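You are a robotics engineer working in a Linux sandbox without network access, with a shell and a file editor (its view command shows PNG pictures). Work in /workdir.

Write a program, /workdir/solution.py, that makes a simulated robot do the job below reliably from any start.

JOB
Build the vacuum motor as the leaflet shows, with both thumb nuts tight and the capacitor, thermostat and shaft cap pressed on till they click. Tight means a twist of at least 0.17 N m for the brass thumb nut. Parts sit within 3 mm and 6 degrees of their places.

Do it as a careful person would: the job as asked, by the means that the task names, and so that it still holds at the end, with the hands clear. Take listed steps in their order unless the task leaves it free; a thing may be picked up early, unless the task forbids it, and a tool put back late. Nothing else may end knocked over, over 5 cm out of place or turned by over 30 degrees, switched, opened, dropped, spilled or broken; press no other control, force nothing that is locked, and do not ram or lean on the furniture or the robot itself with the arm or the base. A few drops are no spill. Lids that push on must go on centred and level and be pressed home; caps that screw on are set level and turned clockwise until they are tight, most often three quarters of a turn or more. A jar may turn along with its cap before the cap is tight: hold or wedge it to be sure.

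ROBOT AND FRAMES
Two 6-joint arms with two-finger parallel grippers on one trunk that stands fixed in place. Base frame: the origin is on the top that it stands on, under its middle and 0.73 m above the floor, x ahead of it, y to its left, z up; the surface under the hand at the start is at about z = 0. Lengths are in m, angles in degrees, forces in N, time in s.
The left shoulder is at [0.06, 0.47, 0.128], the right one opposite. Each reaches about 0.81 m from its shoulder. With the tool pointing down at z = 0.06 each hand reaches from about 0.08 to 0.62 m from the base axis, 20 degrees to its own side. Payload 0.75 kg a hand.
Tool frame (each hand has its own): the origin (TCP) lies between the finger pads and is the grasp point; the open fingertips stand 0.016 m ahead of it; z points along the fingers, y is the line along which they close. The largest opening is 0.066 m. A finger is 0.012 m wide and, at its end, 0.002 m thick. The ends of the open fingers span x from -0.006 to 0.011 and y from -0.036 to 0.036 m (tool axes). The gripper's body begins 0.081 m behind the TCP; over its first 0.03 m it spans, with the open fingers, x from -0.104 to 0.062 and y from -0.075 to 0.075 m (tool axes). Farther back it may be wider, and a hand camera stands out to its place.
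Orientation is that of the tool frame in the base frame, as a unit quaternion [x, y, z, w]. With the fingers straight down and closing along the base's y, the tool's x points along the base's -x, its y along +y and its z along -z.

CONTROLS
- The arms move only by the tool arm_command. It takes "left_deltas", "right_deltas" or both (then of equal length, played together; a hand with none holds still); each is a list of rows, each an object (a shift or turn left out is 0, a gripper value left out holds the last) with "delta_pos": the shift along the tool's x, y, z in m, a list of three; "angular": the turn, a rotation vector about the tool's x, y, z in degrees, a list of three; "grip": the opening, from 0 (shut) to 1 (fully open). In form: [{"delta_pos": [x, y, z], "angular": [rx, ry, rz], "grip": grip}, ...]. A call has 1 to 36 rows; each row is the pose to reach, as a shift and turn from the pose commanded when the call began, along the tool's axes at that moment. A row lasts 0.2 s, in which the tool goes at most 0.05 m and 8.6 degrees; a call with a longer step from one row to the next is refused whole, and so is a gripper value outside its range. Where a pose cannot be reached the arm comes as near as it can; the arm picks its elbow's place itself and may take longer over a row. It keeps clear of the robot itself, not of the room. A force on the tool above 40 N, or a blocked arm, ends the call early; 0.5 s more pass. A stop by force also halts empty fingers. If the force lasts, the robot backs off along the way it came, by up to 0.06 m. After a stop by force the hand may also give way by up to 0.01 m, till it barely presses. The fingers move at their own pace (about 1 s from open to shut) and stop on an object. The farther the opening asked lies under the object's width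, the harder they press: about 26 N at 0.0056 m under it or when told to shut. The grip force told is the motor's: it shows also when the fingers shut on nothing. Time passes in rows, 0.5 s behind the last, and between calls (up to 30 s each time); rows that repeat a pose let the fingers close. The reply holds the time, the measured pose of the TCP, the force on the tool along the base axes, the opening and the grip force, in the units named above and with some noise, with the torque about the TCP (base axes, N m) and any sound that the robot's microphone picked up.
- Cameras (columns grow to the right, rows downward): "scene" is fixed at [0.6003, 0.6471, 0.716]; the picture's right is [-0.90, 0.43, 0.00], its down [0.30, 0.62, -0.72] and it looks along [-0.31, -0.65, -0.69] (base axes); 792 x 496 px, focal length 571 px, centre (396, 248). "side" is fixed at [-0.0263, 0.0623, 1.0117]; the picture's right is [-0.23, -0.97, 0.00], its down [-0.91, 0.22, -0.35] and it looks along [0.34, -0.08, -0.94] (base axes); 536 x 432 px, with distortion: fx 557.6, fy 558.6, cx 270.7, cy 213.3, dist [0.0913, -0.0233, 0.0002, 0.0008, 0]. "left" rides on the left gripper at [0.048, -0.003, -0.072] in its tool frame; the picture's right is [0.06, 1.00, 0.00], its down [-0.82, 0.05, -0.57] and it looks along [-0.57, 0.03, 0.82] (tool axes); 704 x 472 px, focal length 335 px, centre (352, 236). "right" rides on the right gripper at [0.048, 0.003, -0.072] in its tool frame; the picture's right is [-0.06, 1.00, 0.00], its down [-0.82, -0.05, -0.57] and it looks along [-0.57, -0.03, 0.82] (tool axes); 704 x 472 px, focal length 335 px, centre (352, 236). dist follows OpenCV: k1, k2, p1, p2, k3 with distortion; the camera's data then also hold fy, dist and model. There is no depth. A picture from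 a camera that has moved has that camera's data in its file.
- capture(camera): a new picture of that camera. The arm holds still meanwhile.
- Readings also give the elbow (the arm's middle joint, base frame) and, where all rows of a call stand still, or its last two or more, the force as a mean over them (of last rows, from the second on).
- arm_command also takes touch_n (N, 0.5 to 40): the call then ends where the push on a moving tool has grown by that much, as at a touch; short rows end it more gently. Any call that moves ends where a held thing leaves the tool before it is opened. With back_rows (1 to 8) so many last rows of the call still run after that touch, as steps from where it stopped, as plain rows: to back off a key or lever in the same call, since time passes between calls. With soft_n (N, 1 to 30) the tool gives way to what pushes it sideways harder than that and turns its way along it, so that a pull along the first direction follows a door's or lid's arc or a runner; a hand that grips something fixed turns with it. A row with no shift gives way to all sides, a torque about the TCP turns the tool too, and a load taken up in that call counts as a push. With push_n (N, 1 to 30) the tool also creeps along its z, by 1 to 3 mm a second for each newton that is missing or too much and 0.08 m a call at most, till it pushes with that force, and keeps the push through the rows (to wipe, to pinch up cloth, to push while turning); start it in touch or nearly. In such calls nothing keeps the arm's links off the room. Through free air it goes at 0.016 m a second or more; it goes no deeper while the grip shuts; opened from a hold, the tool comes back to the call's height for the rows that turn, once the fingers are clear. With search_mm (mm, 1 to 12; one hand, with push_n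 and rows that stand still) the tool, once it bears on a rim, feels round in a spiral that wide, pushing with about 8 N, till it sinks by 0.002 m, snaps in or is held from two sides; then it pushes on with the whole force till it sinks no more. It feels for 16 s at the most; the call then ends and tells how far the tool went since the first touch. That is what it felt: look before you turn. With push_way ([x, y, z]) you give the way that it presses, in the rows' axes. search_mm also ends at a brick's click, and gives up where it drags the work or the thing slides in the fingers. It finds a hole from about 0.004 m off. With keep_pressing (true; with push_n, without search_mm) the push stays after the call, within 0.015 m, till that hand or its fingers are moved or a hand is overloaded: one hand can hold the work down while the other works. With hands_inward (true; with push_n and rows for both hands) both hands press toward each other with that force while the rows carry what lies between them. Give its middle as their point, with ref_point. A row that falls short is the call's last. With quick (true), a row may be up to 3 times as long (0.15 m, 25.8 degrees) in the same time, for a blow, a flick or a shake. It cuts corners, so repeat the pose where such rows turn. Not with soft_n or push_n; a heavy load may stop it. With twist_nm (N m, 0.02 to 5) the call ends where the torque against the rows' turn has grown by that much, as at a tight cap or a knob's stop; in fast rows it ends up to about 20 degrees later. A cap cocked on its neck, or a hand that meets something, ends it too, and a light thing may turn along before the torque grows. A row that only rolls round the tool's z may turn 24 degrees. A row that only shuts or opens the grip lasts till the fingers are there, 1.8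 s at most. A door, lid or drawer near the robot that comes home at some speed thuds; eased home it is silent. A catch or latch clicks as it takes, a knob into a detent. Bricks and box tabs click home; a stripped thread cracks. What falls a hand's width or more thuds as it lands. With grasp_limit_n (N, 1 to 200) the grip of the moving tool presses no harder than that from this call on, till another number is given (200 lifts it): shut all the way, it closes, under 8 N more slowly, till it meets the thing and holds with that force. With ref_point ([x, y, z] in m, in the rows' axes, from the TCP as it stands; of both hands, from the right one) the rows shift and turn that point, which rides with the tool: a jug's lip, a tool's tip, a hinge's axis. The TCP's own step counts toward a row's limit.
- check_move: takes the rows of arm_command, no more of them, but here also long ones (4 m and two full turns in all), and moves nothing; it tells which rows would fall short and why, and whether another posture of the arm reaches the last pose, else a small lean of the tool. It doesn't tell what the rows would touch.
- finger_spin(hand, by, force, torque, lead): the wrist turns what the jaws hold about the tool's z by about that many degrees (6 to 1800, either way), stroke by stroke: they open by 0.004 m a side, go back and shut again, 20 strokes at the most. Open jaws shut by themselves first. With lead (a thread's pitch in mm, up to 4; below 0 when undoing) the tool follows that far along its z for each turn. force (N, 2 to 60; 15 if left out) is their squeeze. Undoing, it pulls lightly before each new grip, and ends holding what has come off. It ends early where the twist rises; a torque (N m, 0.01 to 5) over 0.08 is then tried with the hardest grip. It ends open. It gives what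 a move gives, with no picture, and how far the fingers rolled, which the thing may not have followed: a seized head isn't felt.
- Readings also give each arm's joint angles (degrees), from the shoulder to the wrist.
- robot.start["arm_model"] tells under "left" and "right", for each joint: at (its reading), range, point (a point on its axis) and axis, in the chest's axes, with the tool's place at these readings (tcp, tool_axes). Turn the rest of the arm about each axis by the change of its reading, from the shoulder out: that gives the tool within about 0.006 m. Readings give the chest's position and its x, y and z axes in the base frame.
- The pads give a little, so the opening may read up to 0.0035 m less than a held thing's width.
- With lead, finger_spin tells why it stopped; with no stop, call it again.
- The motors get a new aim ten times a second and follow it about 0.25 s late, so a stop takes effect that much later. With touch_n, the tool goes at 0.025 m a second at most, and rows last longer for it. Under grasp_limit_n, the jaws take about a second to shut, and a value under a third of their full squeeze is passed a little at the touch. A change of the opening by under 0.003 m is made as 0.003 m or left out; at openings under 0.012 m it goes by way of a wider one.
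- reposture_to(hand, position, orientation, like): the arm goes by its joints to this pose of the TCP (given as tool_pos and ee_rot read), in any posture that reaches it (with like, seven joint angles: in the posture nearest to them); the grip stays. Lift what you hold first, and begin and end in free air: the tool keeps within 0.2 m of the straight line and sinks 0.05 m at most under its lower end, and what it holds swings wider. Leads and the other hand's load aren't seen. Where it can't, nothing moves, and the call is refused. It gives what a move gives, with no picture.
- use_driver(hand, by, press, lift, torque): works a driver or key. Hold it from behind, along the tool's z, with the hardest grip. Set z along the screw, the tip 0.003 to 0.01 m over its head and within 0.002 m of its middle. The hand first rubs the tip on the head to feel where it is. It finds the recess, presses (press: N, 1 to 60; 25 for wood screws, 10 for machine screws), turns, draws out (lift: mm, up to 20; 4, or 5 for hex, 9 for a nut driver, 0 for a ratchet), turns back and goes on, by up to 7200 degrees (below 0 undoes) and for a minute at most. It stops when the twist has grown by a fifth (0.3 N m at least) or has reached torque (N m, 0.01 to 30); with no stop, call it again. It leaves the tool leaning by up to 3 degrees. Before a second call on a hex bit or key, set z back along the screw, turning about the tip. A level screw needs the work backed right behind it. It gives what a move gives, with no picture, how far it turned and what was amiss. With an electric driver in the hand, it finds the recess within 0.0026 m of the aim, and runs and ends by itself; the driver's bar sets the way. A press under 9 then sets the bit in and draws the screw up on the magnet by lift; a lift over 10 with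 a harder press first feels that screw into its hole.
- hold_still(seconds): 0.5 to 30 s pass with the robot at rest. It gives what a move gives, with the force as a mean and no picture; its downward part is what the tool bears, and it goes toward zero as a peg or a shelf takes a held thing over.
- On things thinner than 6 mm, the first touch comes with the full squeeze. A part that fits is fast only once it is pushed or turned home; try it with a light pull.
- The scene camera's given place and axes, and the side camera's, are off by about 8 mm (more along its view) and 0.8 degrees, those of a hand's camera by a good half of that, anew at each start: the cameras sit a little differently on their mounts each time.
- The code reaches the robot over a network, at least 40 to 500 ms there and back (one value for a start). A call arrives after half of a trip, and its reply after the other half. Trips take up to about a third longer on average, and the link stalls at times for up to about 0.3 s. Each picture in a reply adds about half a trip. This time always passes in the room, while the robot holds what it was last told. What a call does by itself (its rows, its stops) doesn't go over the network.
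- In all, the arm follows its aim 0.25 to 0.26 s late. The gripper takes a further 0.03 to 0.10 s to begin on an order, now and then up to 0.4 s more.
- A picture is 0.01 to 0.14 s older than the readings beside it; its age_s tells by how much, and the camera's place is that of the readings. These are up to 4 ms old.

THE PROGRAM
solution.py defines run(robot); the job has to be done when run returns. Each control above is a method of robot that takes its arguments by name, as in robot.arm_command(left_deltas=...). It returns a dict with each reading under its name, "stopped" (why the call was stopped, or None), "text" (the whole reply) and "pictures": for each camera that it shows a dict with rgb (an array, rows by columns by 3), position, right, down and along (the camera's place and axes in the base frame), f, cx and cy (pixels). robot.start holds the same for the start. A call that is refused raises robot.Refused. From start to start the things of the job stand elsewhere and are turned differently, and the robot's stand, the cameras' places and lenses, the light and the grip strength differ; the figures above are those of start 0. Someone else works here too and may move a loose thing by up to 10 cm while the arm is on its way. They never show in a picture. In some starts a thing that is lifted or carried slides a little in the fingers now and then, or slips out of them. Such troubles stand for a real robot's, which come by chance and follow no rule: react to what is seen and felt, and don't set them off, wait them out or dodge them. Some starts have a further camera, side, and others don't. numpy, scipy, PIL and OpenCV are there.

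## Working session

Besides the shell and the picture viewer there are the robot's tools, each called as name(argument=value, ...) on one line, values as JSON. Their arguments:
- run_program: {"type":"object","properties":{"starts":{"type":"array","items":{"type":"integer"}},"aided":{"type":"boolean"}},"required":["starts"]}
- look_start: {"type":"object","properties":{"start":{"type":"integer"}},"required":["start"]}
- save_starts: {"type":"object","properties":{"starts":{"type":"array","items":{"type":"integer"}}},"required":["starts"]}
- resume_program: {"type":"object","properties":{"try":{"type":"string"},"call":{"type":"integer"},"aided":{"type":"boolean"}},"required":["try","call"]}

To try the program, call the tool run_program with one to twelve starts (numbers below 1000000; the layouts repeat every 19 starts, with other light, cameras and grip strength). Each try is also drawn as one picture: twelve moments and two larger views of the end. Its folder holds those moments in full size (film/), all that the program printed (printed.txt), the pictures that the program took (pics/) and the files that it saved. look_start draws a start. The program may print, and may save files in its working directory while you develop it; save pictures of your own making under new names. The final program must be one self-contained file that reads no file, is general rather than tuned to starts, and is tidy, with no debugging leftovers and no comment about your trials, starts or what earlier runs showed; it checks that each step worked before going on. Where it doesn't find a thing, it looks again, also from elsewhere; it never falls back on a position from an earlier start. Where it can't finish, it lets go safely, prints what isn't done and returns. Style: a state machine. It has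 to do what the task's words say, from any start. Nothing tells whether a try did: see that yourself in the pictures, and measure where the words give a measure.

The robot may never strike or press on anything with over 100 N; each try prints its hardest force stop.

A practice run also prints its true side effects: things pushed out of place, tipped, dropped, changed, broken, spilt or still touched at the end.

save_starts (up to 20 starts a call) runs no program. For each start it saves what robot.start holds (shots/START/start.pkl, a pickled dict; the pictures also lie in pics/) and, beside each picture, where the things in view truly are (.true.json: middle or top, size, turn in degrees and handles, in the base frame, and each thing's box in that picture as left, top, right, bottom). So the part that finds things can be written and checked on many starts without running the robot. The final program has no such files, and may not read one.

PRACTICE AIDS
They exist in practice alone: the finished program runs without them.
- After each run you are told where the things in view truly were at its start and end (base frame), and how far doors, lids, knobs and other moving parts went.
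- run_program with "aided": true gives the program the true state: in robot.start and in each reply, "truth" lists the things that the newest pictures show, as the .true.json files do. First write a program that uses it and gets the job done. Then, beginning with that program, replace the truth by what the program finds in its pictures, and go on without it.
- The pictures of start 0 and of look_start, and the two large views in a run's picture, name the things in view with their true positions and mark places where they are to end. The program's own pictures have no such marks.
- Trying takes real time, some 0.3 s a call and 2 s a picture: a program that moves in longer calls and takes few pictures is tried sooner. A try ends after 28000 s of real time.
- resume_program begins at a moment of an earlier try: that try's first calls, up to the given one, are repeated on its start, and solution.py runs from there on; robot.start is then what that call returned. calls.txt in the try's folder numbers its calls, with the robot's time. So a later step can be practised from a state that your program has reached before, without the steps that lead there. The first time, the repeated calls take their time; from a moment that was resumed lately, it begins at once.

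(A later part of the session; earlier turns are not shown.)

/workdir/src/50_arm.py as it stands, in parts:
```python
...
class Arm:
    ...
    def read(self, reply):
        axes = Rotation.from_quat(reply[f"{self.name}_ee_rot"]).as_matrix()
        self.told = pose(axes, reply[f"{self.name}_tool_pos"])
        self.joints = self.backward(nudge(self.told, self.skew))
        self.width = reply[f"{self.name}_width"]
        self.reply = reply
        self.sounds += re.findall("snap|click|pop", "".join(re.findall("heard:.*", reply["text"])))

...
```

View /workdir/v/a.png

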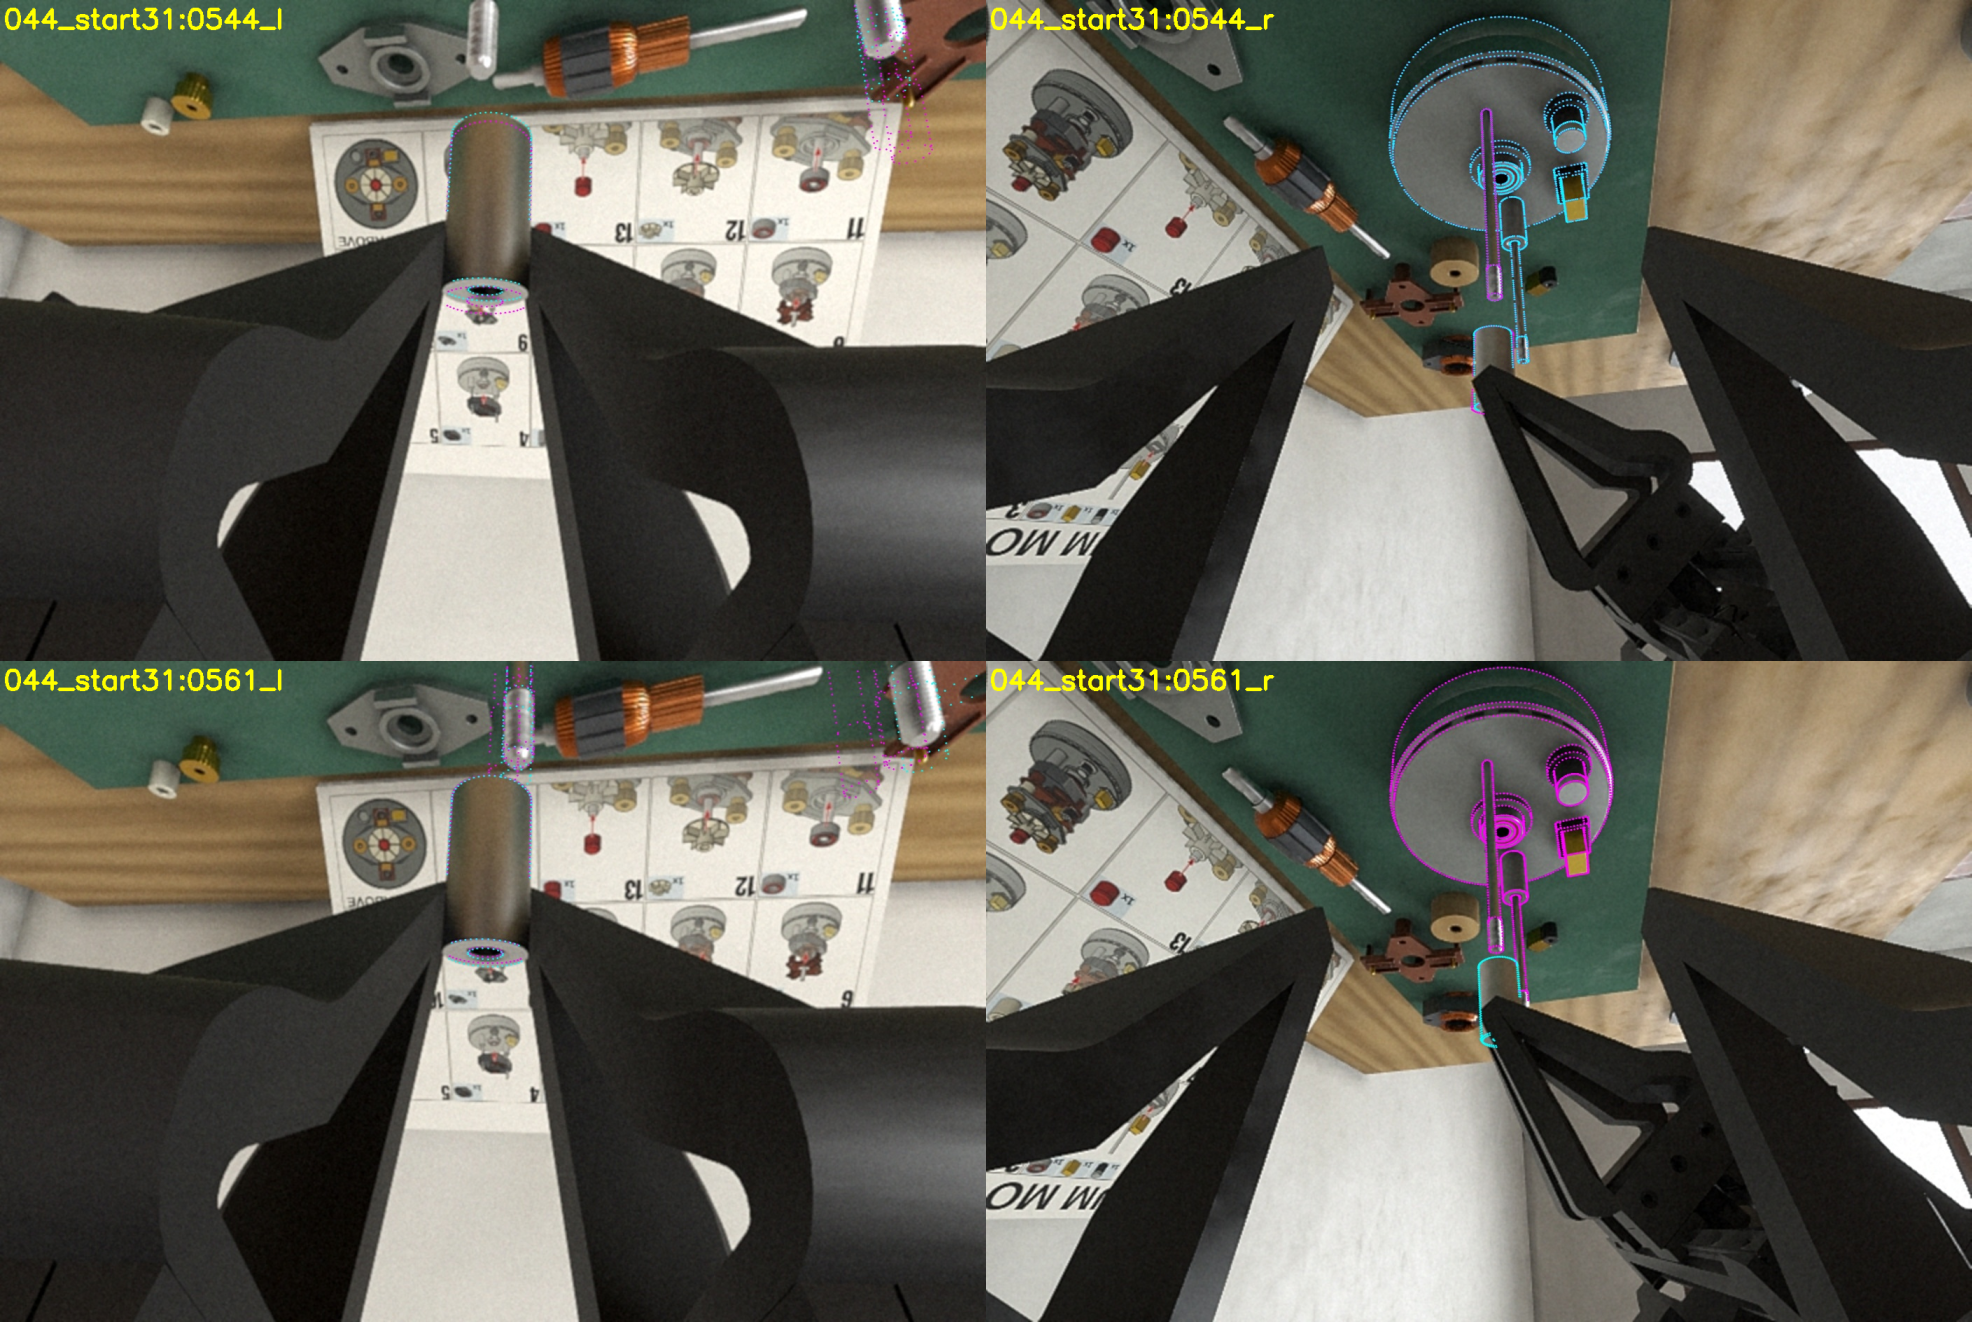

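```bash
cd /workdir && cat src/40_see.py; cat t71.py; cat harness.py
```

```text
# ---------------------------------------------------------------- pictures

class Picture:
    """A hand camera's picture. Poses that its methods take and give are in the camera's frame."""

    def __init__(self, data, arm=None):
        self.data, self.arm, self.joints, self.width, self.known = data, arm, None, None, (None, None)
        self.rgb = np.asarray(data["rgb"])[..., :3]
        self.focal, self.middle = data["f"], np.array([data["cx"], data["cy"]]) - 0.5
        axes = Rotation.from_matrix(np.c_[data["right"], data["down"], data["along"]]).as_matrix()
        self.read = pose(axes, data["position"])
        self.free = np.ones(self.rgb.shape[:2], np.uint8)

    @property
    @functools.lru_cache(maxsize=4)
    def tone(self):
        return cv2.log(cv2.GaussianBlur(self.rgb.astype(np.float32), (0, 0), 0.7) + 25)

    @property
    @functools.lru_cache(maxsize=4)
    def slopes(self):
        across = cv2.Sobel(self.tone, -1, 1, 0, scale=1 / 8)
        down = cv2.Sobel(self.tone, -1, 0, 1, scale=1 / 8)
        return cv2.merge([cv2.transform(a * b, np.full((1, 3), 1 / 3)) for a, b in ((across, across), (across, down), (down, down))])

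    @property
    def camera(self):
        """Where the camera stood, by all that is known of the arm by now."""
        key = self.arm.errors.tobytes(), self.arm.mount.tobytes()
        if self.known[0] != key:
            self.known = key, self.arm.tool_at(self.joints) @ self.arm.mount
        return self.known[1]

    def project(self, points):
        return points[..., :2] / np.maximum(points[..., 2:], 0.005) * self.focal + self.middle

    def rays(self, pixels):
        flat = (np.asarray(pixels, float) - self.middle) / self.focal
        return np.concatenate([flat, np.ones_like(flat[..., :1])], -1)

    @staticmethod
    def sample(layer, pixels, smooth=cv2.INTER_LINEAR):
        flat = pixels.reshape(-1, 2).astype(np.float32)
        padded = np.vstack([flat, np.zeros((-len(flat) % 512 + 512, 2), np.float32)])
        values = cv2.remap(layer, padded.reshape(-1, 512, 2), None, smooth, borderMode=cv2.BORDER_CONSTANT)
        return values.reshape(-1, *layer.shape[2:])[:len(flat)].reshape(*pixels.shape[:-1], *layer.shape[2:])

    def in_view(self, pixels):
        size = np.array(self.free.shape[::-1])
        inside = ((pixels > 3) & (pixels < size - 4)).all(-1)
        return inside & (self.sample(self.free, pixels, cv2.INTER_NEAREST) > 0)

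    def across(self, points, tangents):
        """Unit normals, in the picture, of edges through the points."""
        along = unit(self.project(points + 0.1 * MM * tangents) - self.project(points))
        return np.stack([-along[..., 1], along[..., 0]], -1)

    def contrast(self, pixels, normals):
        """From 0 to 1: how clear an edge with that normal is at each pixel."""
        xx, xy, yy = np.moveaxis(self.sample(self.slopes, pixels), -1, 0)
        u, v = normals[..., 0], normals[..., 1]
        square = xx * u * u + 2 * xy * u * v + yy * v * v
        return np.maximum(2 * square - xx - yy, 0) / (xx + yy + CLEAR_EDGE ** 2)


CLEAR_EDGE = 0.035


def hidden(points, bodies):
    """Which points (camera frame) lie behind one of the bodies, given as (shape, pose)."""
    covered = np.zeros(len(points), bool)
    for shape, frame in bodies:
        centre, rays = apply(frame, shape.centre), unit(points)
        near = ~covered & (np.linalg.norm(np.cross(rays, centre), axis=1) < shape.radius)
        if near.any():
            back = inverse(frame)
            covered[near] = shape.hides(apply(back, points[near]), back[:3, 3])
    return covered


def visible_edges(picture, members, frame, screens=(), limit=700):
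    """The edge samples in sight of rigidly joined (shape, place) members, in their common frame."""
    points, tangents = [], []
    for shape, place in members:
        edge, along = shape.outline(inverse(frame @ place)[:3, 3])
        points.append(apply(place, edge)), tangents.append(along @ place[:3, :3].T)
    points, tangents = np.vstack(points), np.vstack(tangents)
    seen = apply(frame, points)
    keep = (seen[:, 2] > 0.02) & (np.linalg.norm(np.cross(tangents @ frame[:3, :3].T, unit(seen)), axis=1) > 0.3)
    keep[keep] = ~hidden(seen[keep], [(shape, frame @ place) for shape, place in members] + list(screens))
    index = np.flatnonzero(keep)
    index = index[np.linspace(0, len(index) - 1, min(limit, len(index))).astype(int)]
    return points[index], tangents[index]


def edge_scores(picture, points, tangents, frames):
    """For each pose, the mean contrast along the edges and the share of them that is in view."""
    frames = np.asarray(frames)
    seen = points @ frames[:, :3, :3].transpose(0, 2, 1) + frames[:, None, :3, 3]
    pixels = picture.project(seen)
    normals = picture.across(seen, tangents @ frames[:, :3, :3].transpose(0, 2, 1))
    shown = picture.in_view(pixels)
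    return (picture.contrast(pixels, normals) * shown).sum(1) / (shown.sum(1) + 10), shown.sum(1) / max(len(points), 1)


def best_slide(picture, points, tangents, frame, reach, step=1.5):
    """The shift in pixels, up to reach, that lays the edges best on those of the picture."""
    seen = apply(frame, points)
    pixels, normals = picture.project(seen), picture.across(seen, tangents @ frame[:3, :3].T)
    line = np.arange(-(reach // step), reach // step + 1) * step
    slides = np.stack(np.meshgrid(line, line), -1).reshape(-1, 2)
    every = max(1, len(pixels) * len(slides) // 400000)
    moved = pixels[::every] + slides[:, None]
    shown = picture.in_view(moved)
    scores = (picture.contrast(moved, normals[::every]) * shown).sum(1) / (shown.sum(1) + 0.15 * shown.shape[1] + 5)
    return slides[np.argmax(scores * (1 - 0.1 * (slides ** 2).sum(1) / reach ** 2))]


def edge_pulls(picture, points, tangents, frame, reach):
    """For each edge sample: the way in pixels to the nearest clear edge, its weight, and its rate with a nudge."""
    seen = apply(frame, points)
    pixels, normals = picture.project(seen), picture.across(seen, tangents @ frame[:3, :3].T)
    offsets = np.arange(-2 * reach - 2, 2 * reach + 3) / 2
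    along = normals[:, ::-1] * [-1, 1]
    lines = pixels[:, None] + offsets[None, :, None] * normals[:, None]
    profile = sum(picture.sample(picture.tone, lines + k * along[:, None]) for k in (-1.2, 0, 1.2)) / 3
    slope = np.sqrt(((profile[:, 2:] - profile[:, :-2]) ** 2).mean(2))
    before, here, after = slope[:, :-2], slope[:, 1:-1], slope[:, 2:]
    offsets = offsets[2:-2]
    clear = here ** 2 / (here ** 2 + CLEAR_EDGE ** 2) * ((here >= before) & (here > after))
    rows, best = np.arange(len(points)), np.argmax(clear * np.exp(-0.7 * (offsets / reach) ** 2), 1)
    fine = 0.25 * (before - after)[rows, best] / np.minimum((before - 2 * here + after)[rows, best], -1e-6)
    pull = offsets[best] + np.clip(fine, -0.5, 0.5)
    weight = clear[rows, best] * picture.in_view(pixels) * picture.in_view(pixels + pull[:, None] * normals)
    depth = seen[:, 2:]
    rate = np.c_[normals, -(normals * seen[:, :2]).sum(1, keepdims=True) / depth] * picture.focal / depth
    return pull, weight, np.c_[rate, np.cross(seen - frame[:3, 3], rate)]


def certainty(shifts, turns, axes=np.eye(3)):
    """The information matrix of a nudge known to so many millimetres and degrees along the axes."""
    spreads = np.r_[np.broadcast_to(shifts, 3) * MM, np.radians(np.broadcast_to(turns, 3))]
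    both = np.kron(np.eye(2), axes)
    return both @ np.diag(spreads ** -2.0) @ both.T


class Fit:
    """A pose found in a picture: score tells how well the edges agree, shown how much of them is in view."""

    def __init__(self, frame, information, score, shown):
        self.frame, self.information, self.score, self.shown = frame, information, score, shown


def settle(picture, points, tangents, frame, expected, prior, reaches):
    for reach in reaches:
        pull, weight, rate = edge_pulls(picture, points, tangents, frame, reach)
        offset, step = gap(frame, expected), np.zeros(6)
        for _ in range(3):
            trust = weight / (1 + ((pull - rate @ step) / (0.35 * reach)) ** 2) ** 2 / max(2.0, len(points) / 120)
            information = rate.T @ (rate * trust[:, None]) + prior
            step = np.linalg.solve(information, rate.T @ (trust * pull) + prior @ offset)
        frame = nudge(frame, step)
    score, shown = edge_scores(picture, points, tangents, [frame])
    return Fit(frame, information, score[0], shown[0])


def fit(picture, members, expected, prior, screens=(), slide=0, start=None, tries=0, reaches=(4, 3, 2)):
    """Lays the members' edges on those of the picture, held near the expected pose by the prior.

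    slide is how many pixels off the start may be; tries is the number of jolts out of a false rest.
    """
    def merit(found):
        offset = gap(found.frame, expected)
        return found.score - 0.002 * offset @ prior @ offset

    frame = expected if start is None else start
    points, tangents = visible_edges(picture, members, frame, screens, 360)
    if len(points) >= 12 and slide:
        spot = picture.project(apply(frame, points).mean(0))
        moved = picture.rays(spot + best_slide(picture, points, tangents, frame, slide))
        frame = pose(swing(picture.rays(spot), moved)) @ frame
        points, tangents = visible_edges(picture, members, frame, screens, 360)
    if len(points) < 12:
        return Fit(frame, prior, 0.0, 0.0)
    best = settle(picture, points, tangents, frame, expected, prior, reaches)
    chance = np.random.default_rng(0)
    for attempt in range(tries):
        middle = apply(best.frame, np.median(points, 0))
        aside = np.eye(3) - np.outer(unit(middle), unit(middle))
        pinned = np.c_[aside, np.cross(middle - best.frame[:3, 3], aside).T] / (0.7 * MM)
        leeway = np.linalg.inv(prior + pinned.T @ pinned)
        jolt = np.linalg.cholesky(leeway) @ chance.normal(size=6) * (1.0, 0.5, 0.25)[attempt % 3]
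        best = max(best, settle(picture, points, tangents, nudge(best.frame, jolt), expected, prior, reaches), key=merit)
    points, tangents = visible_edges(picture, members, best.frame, screens)
    if len(points) < 12:
        return Fit(frame, prior, 0.0, 0.0)
    return settle(picture, points, tangents, best.frame, expected, prior, (2, 1.5))




def fit_and_learn(picture, members, predict, doubt, noise, **options):
    """One step of a Kalman filter: predict gives the members' pose for a change of the unknowns.

    Returns the fit, the change that it speaks for, and the doubt that is left.
    """
    expected = predict(np.zeros(len(doubt)))
    rate = np.array([gap(expected, predict(change)) for change in 1e-4 * np.eye(len(doubt))]).T / 1e-4
    unsure = rate @ doubt @ rate.T + noise(expected)
    found = fit(picture, members, expected, np.linalg.inv(unsure), **options)
    gain = doubt @ rate.T @ np.linalg.inv(unsure)
    return found, gain @ gap(expected, found.frame), doubt - gain @ (unsure - np.linalg.inv(found.information)) @ gain.T


def variance(shifts, turns, axes=np.eye(3), pivot=np.zeros(3)):
    """The covariance of a nudge whose turns are about a pivot."""
    lever = np.eye(6)
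    lever[:3, 3:] = np.cross(-pivot, np.eye(3))
    return lever @ np.linalg.inv(certainty(shifts, turns, axes)) @ lever.T
from off import *
import time
def replay(run,n,calls):
    m,job,d=boot(run,n);c=job.carry
    print('==',run,n,'state', job.step.kind.name)
    h,mates=job.gates[0] if job.gates else (None,None)
    if h is not None: c.aim_at(m.shift(z=h)@job.seat,mates)
    c.drift(0.3)
    for k,call in enumerate(calls):
        p=pic(m,job,d,call);t=time.process_time()
        if k==0 and c.holds: c.check(p)
        before=c.spot.copy()
        ok=c.watch(p);print(' ->',call,p.arm.name,ok,'spot moved',m.mm(m.gap(before,c.spot)[:3]),np.degrees(m.gap(before,c.spot)[3:]).round(1),'off',m.show_pose(c.offset),f'{time.process_time()-t:.1f}s')
if __name__=='__main__':
    for a in sys.argv[1:]:
        r,n,*cs=a.split(',');replay(r,int(n),[int(x) for x in cs])


# ======== DEV HARNESS
import pickle, io, os, time, traceback, json
np.set_printoptions(precision=1, suppress=True, linewidth=200)
class Proxy:
    def __init__(s, r, n=0): s._r, s.n, s.t, s.start, s.Refused = r, n, 0, r.start, r.Refused
    def __getattr__(s, k):
        f = getattr(s._r, k)
        def call(**kw):
            s.n += 1; out = f(**kw); s.t = out.get('t', s.t); s.last = out
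            odd = [l for l in out['text'].split('\n') if not re.match(r't:|left_|right_|chest |(left|right) joints allow|hardest press|stops so far', l)]
            if k != 'capture' and (out.get('stopped') or odd): LOG('  !', k, out.get('stopped'), odd)
            return out
        return call
def _shared():
    d = {}
    for k, v in list(globals().items()):
        if isinstance(v, (Shape, Hull)) or (isinstance(v, type) and k[0].isupper() and v.__module__ == Job.__module__): d['g:' + k] = v
    for i, v in enumerate(RODS): d[f'r:{i}'] = v
    for k, v in KINDS.items(): d['k:' + k] = v
    for i, v in enumerate(STEPS): d[f's:{i}'] = v
    return d
def _new(cls): return cls.__new__(cls)
def snapshot(obj, path):
    ids = {id(v): k for k, v in _shared().items()}; ids[id(_new)] = 'new'
    class P(pickle.Pickler):
        def persistent_id(s, o):
            if isinstance(o, Proxy): return 'robot'
            if isinstance(o, Picture): return 'none'
            return ids.get(id(o))
        def reducer_override(s, o):
            if id(type(o)) in ids and not isinstance(o, BaseException):
                st = dict(o.__dict__)
                if isinstance(o, Job): st['pictures'] = []
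                if isinstance(o, Site): st.update(strains=None, choices=None, stances={}, obstacles=None, screens=())
                if isinstance(o, Arm): st['reply'] = {k: v for k, v in st['reply'].items() if k != 'pictures'}
                return _new, (type(o),), st
            return NotImplemented
    with open(path, 'wb') as f: P(f).dump(obj)
def unsnap(path, robot):
    d = {**_shared(), 'robot': robot, 'none': None, 'new': _new}
    class U(pickle.Unpickler):
        def persistent_load(s, k): return d[k]
    return U(open(path, 'rb')).load()
_log = []
def LOG(*a):
    with open('log.txt', 'a') as f: print(ROBOT.n, f'{ROBOT.t:.0f}s', *a, file=f)
def mm(v): return np.round(np.asarray(v) * 1e3, 1)
def show_pose(F): return f'{mm(F[:3,3])} {np.round(np.degrees(turn_vector(F[:3,:3])),1)}'
def draw(picture, bodies, name):
    k = 2; im = cv2.resize(picture.rgb, None, fx=k, fy=k, interpolation=cv2.INTER_CUBIC)
    for j, (mem, fr, scr) in enumerate(bodies):
        P, T = visible_edges(picture, mem, fr, scr, limit=1500); uv = picture.project(apply(fr, P))
        for u, v in (uv[picture.in_view(uv)] + .5) * k - .5:
            cv2.circle(im, (int(round(u * 16)), int(round(v * 16))), 11, [(255, 0, 255), (0, 255, 255)][j % 2], -1, cv2.LINE_AA, 4)
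    os.makedirs('dbg', exist_ok=True); cv2.imwrite(f'dbg/{name}.jpg', im[..., ::-1])
_fal = fit_and_learn; _drawn = [None, []]
def fit_and_learn(picture, members, predict, doubt, noise, **o):
    out = _fal(picture, members, predict, doubt, noise, **o)
    if len(doubt) < 30:
        if _drawn[0] is not picture: _drawn[:] = picture, []
        _drawn[1].append((members, out[0].frame, o.get('screens', ())))
        draw(picture, _drawn[1], f'{ROBOT.n:04d}_{picture.arm.name}')
        LOG(f'    fit {picture.arm.name[0]} n{len(members)} {out[0].score:.2f} shown {out[0].shown:.2f} d', mm(gap(predict(np.zeros(len(doubt))), out[0].frame)[:3]))
    return out
_exam = Job.examine
def examine(job, last):
    o = _exam(job, last); draw(o.view, [([(o.kind.shape, np.eye(4))], inverse(o.view.camera) @ o.frame, ())], f'{ROBOT.n:04d}_{o.view.arm.name}')
    LOG(f'    seen {o.kind.name} q{o.quality:.2f} lead {o.lead:.2f} n{len(job.pictures)} at', mm(o.centre), 'moved', mm(o.centre - job.thing.centre), f'{o.kind.difference(o.frame, job.thing.frame):.0f}deg tilt {angle_between(o.frame[:3,2],Z):.0f}', f'mark {o.mark:.2f}' if o.mark else ''); return o
Job.examine = examine
def wrap_state(name):
    f = getattr(Job, name)
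    def g(self):
        os.makedirs('snap', exist_ok=True); snapshot((self, name), f'snap/{ROBOT.n}.pkl') if not os.path.exists(f'snap/{ROBOT.n}.pkl') else None
        if STOP(self, name) or time.time() > LIMIT[0] or LIMIT[1] > 12: LOG('ABORT'); raise KeyboardInterrupt
        try: out = f(self)
        except (Trouble, ROBOT.Refused) as t: LIMIT[1] += 1; LOG('  TROUBLE', t); print('TROUBLE', ROBOT.n, self.todo[0].kind.name if self.todo else '', name, t); raise
        if name in ('screw', 'tighten'):
            a = self.carry.arm; w = inverse(self.carry.goal) @ a.wrist_at(a.tool) @ shift(z=TIP[2]); LOG(f'   stroke sw{np.ptp(self.sweep):.0f} {self.turned:.0f} tips{mm(w[:3,3])} w{a.width*1e3:.1f} tw', *TW); TW.clear()
        if name == 'plan' and self.move: mv = self.move; LOG('  move', mv.arm.name, 'lean', mv.grasp.lean, mm(mv.grasp.width), f'cost {mv.cost:.1f}', 'goal' if mv.target is self.goal else mm(mv.end[:3, 3]))
        return out
    g.__name__ = name; setattr(Job, name, g)
_glide, _press, _watch = Arm.glide, Arm.press, Job.watch
def state_of(a):
    r = a.reply; c = JOB.carry
    return (f"off {show_pose(c.offset)} " if c and c.members and c.arm is a else '') + f"F{r[a.name+'_contact_force']} M{r[a.name+'_moment']} w{a.width*1e3:.1f} {r['stopped'] or ''} {a.sounds or ''}"
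def glide(a, goal, **o):
    out = _glide(a, goal, **o); g = gap(goal @ shift(*TIP), a.tool @ shift(*TIP))
    LOG('   glide', a.name[0], 'miss', mm(g[:3]), np.degrees(g[3:]).round(1), state_of(a)); return out
def press(a, goal, force, **o):
    out = _press(a, goal, force, **o); LOG('   press', force, state_of(a)); return out
def watch(job):
    out = _watch(job); c = job.carry; LOG('  WATCH', show_pose(c.offset), 'play', show_pose(c.play), 'held', show_pose(c.grasp.frame @ c.held)); return out
_send = Arm.send
def send(a, aims, grip=None):
    q0, a0, sag = a.joints.copy(), a.aim.copy(), a.lag.copy(); out = _send(a, aims, grip); r = a.reply
    with open('sends.pkl', 'ab') as f: pickle.dump((ROBOT.n, a.name, q0, a0, np.array(aims), a.joints.copy(), sag, r[a.name + '_contact_force'], r[a.name + '_moment'], ROBOT.t, out), f)
    return out
Arm.send = send
TW = []
_grip = Arm.grip
def grip(a, o):
    b = a.tool; _grip(a, o)
    if o == 0 and JOB.move: LOG('   gripped miss', mm(gap(JOB.move.start @ JOB.move.grasp.frame @ shift(*TIP), a.tool @ shift(*TIP))[:3]), f'w{a.width*1e3:.1f}')
Arm.grip = grip
_shove, _shows, _check, _pot = Arm.shove, Scene.shows, Carry.check, print_on_top
_wring = Arm.wring
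def wring(a, roll):
    out = _wring(a, roll); TW.append(f'{out*100:.0f}'); return out
Arm.wring = wring
def shove(a, goal): _shove(a, goal); LOG('   shove', state_of(a))
_fit = fit; _last = [None]
def fit(*a, **o): _last[0] = (_fit(*a, **o), a); return _last[0][0]
def shows(sc, picture, shape, seat):
    out = _shows(sc, picture, shape, seat); f, a = _last[0]
    if len(a[1]) == 1:
        _drawn[1].append((a[1], f.frame, a[4])); draw(picture, _drawn[1], f'{ROBOT.n:04d}_{picture.arm.name}')
        LOG(f'  SHOWS {picture.arm.name[0]} {out} {f.score:.2f} shown {f.shown:.2f}', show_pose(inverse(a[2] @ shift(*shape.centre)) @ f.frame @ shift(*shape.centre)))
    else: LOG(f'  SHOWS {picture.arm.name[0]} no motor {f.score:.2f} shown {f.shown:.2f}')
    return out
def check(c, picture):
    before = c.held; _check(c, picture); LOG('  CHECK held', show_pose(c.grasp.frame @ c.held), f'w{c.arm.width*1e3:.1f}', 'SLID' if np.linalg.norm(gap(before @ shift(*c.kind.shape.centre), c.held @ shift(*c.kind.shape.centre))[:3]) > 0.0025 else '')
Arm.shove, Scene.shows, Carry.check = shove, shows, check
_cw = Carry.watch
def cwatch(c, picture):
    before, d0 = c.spot, c.__dict__; out = _cw(c, picture)
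    if c.__dict__ is not d0: LOG('  WIDE', picture.arm.name, show_pose(inverse(before) @ c.spot))
    return out
Carry.watch = cwatch
Arm.glide, Arm.press, Job.watch = glide, press, watch
def STOP(job, name): return False
def PREP(job): pass
LIMIT = [time.time() + 130 * 60, 0]
def run(robot):
    global ROBOT, JOB
    src = open('/workdir/src/90_job.py').read().split('--- states', 1)[1]
    names = set(re.findall(r'def (\w+)\(self\):', src)) & (set(re.findall(r'self\.(\w+)\b(?!\()', open('/workdir/src/90_job.py').read())) | {'survey'})
    for name in names: wrap_state(name)
    try:
        if robot.start['t'] > 0.5:
            d, n = open('/workdir/resume.txt').read().split(); ROBOT = Proxy(robot, int(n))
            job, state = unsnap(f'/workdir/runs/{d}/snap/{n}.pkl', ROBOT)
        else:
            ROBOT = Proxy(robot); job, state = Job(ROBOT), 'survey'
        for a in job.arms: vars(a).setdefault('lag', np.zeros(6)); vars(a).setdefault('burden', 0); vars(a).setdefault('skew', np.zeros(6)); vars(a).setdefault('told', a.forward(a.joints))
        for k, v in dict(doubts=[], snug=False, tight=False, tugs=0).items(): vars(job).setdefault(k, v)
        JOB = job; PREP(job)
        job.run(getattr(job, state))
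    except KeyboardInterrupt: pass
    except Exception: LOG(traceback.format_exc()); print(traceback.format_exc()[-400:])
    print('calls', ROBOT.n, 't', ROBOT.t)
```

```bash
cd /workdir && cat > t80.py <<'E'
"for each first WATCH of a part: own motor fit (score, shown) and what happened"
import glob,re,sys
for d in sorted(glob.glob('runs/04[2-4]_start*')):
    L=open(d+'/log.txt').read().split('\n');part=None;mv=None
    for i,l in enumerate(L):
        if ' move ' in l and 'goal' in l: mv=l.split()[3:6:2]
        if ' INSERT ' in l:
            part=' '.join(l.split()[3:-3]);n=l.split()[0]
            fits=[x for x in L[i:i+14] if f'fit {mv[0][0]} n' in x and ' n1 ' not in x]
            if fits:
                f=fits[0].split()
                if float(f[7])<0.15 or float(f[5])<0.4: print(d[5:],n,part,mv,f[5],f[7])
E
python3 t80.py | awk '{k=$3" "$4; c[k]++; print} END{for(k in c) print k,c[k]}' | tail -70; grep -n "RODS\b" src/30_parts.py; grep -n "STUD\b" src/30_parts.py | head -3
```

```text
042_start27 496 armature ['left', '40'] 0.00 0.00
042_start27 1189 bearing ['left', '50'] 0.67 0.05
042_start29 203 steel spacer ['left', '30'] 0.30 0.26
042_start29 264 steel spacer ['right', '40'] 0.14 0.01
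042_start29 300 steel spacer ['left', '45'] 0.14 0.01
042_start29 387 armature ['left', '50'] 0.00 0.00
042_start29 394 armature ['left', '50'] 0.00 0.00
042_start29 652 end bracket ['right', '30'] 0.65 0.07
042_start29 955 thumb nut ['left', '5'] 0.18 0.35
042_start29 1017 thumb nut ['left', '5'] 0.16 0.31
042_start29 1082 thumb nut ['right', '10'] 0.11 0.65
042_start29 1143 thumb nut ['left', '5'] 0.21 0.34
042_start29 1204 thumb nut ['right', '10'] 0.10 0.62
042_start32 286 steel spacer ['left', '30'] 0.65 0.09
042_start32 375 armature ['left', '40'] 0.00 0.00
042_start32 382 armature ['left', '40'] 0.03 0.00
042_start35 379 steel spacer ['left', '30'] 0.65 0.09
042_start35 489 armature ['left', '40'] 0.00 0.00
042_start35 496 armature ['left', '40'] 0.23 0.02
042_start35 734 end bracket ['right', '50'] 0.32 0.02
042_start36 297 steel spacer ['left', '30'] 0.25 0.34
042_start36 396 steel spacer ['left', '40'] 0.42 0.03
042_start36 465 armature ['left', '40'] 0.00 0.00
042_start36 472 armature ['left', '40'] 0.00 0.00
044_start25 247 steel spacer ['left', '30'] 0.66 0.11
044_start25 344 armature ['right', '40'] 0.00 0.00
044_start25 351 armature ['right', '40'] 0.10 0.01
044_start28 251 steel spacer ['left', '30'] 0.12 0.27
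044_start28 289 steel spacer ['left', '30'] 0.69 0.11
044_start28 395 armature ['right', '45'] 0.00 0.00
044_start28 402 armature ['right', '45'] 0.13 0.02
044_start30 238 steel spacer ['left', '30'] 0.69 0.09
044_start31 542 steel spacer ['left', '40'] 0.42 0.02
044_start31 629 steel spacer ['left', '40'] 0.21 0.03
044_start31 816 armature ['left', '50'] 0.00 0.00
044_start31 823 armature ['left', '50'] 0.27 0.04
044_start31 961 nylon spacer ['right', '20'] 0.53 0.13
044_start33 258 steel spacer ['left', '30'] 0.64 0.10
044_start33 387 armature ['left', '45'] 0.00 0.00
044_start33 394 armature ['left', '45'] 0.00 0.00
044_start34 283 steel spacer ['left', '20'] 0.70 0.05
044_start34 430 armature ['left', '45'] 0.00 0.00
044_start34 437 armature ['left', '45'] 0.00 0.01
044_start37 278 steel spacer ['left', '30'] 0.69 0.09
044_start37 371 armature ['left', '40'] 0.00 0.00
044_start37 378 armature ['left', '40'] 0.01 0.01
044_start37 1090 fan ['right', '45'] 0.59 0.06
044_start38 244 steel spacer ['left', '20'] 0.67 0.03
044_start38 329 armature ['left', '45'] 0.00 0.00
044_start38 336 armature ['left', '45'] 0.00 0.00
044_start40 225 steel spacer ['left', '30'] 0.47 0.14
044_start40 263 steel spacer ['left', '30'] 0.68 0.09
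044_start40 340 armature ['right', '40'] 0.00 0.00
044_start40 347 armature ['right', '40'] 0.02 0.01
044_start40 1064 fan ['right', '45'] 0.54 0.05
044_start41 220 steel spacer ['left', '30'] 0.18 0.15
044_start46 214 steel spacer ['left', '30'] 0.39 0.37
044_start46 924 bearing ['left', '50'] 0.65 0.14
044_start48 336 armature ['left', '50'] 0.00 0.00
044_start48 343 armature ['left', '50'] 0.00 0.00
044_start48 558 end bracket ['right', '30'] 0.51 0.12
steel spacer 28
field coil 1
armature ['left', 28
armature ['right', 10
end bracket 5
thumb nut 5
bearing ['left', 2
fan ['right', 3
nylon spacer 2
35:RODS = [Shape(disc(5.1, DECK, 143.6, "steel", at=(s * STUD, 0)), disc(6, 143.6, 158, "steel", at=(s * STUD, 0))) for s in SIDES]
3:STUD, PIN, DECK = 38, 42.5, 44
4:STUD_HOLES = [(-STUD, 0, 3.4), (STUD, 0, 3.4)]
35:RODS = [Shape(disc(5.1, DECK, 143.6, "steel", at=(s * STUD, 0)), disc(6, 143.6, 158, "steel", at=(s * STUD, 0))) for s in SIDES]
```

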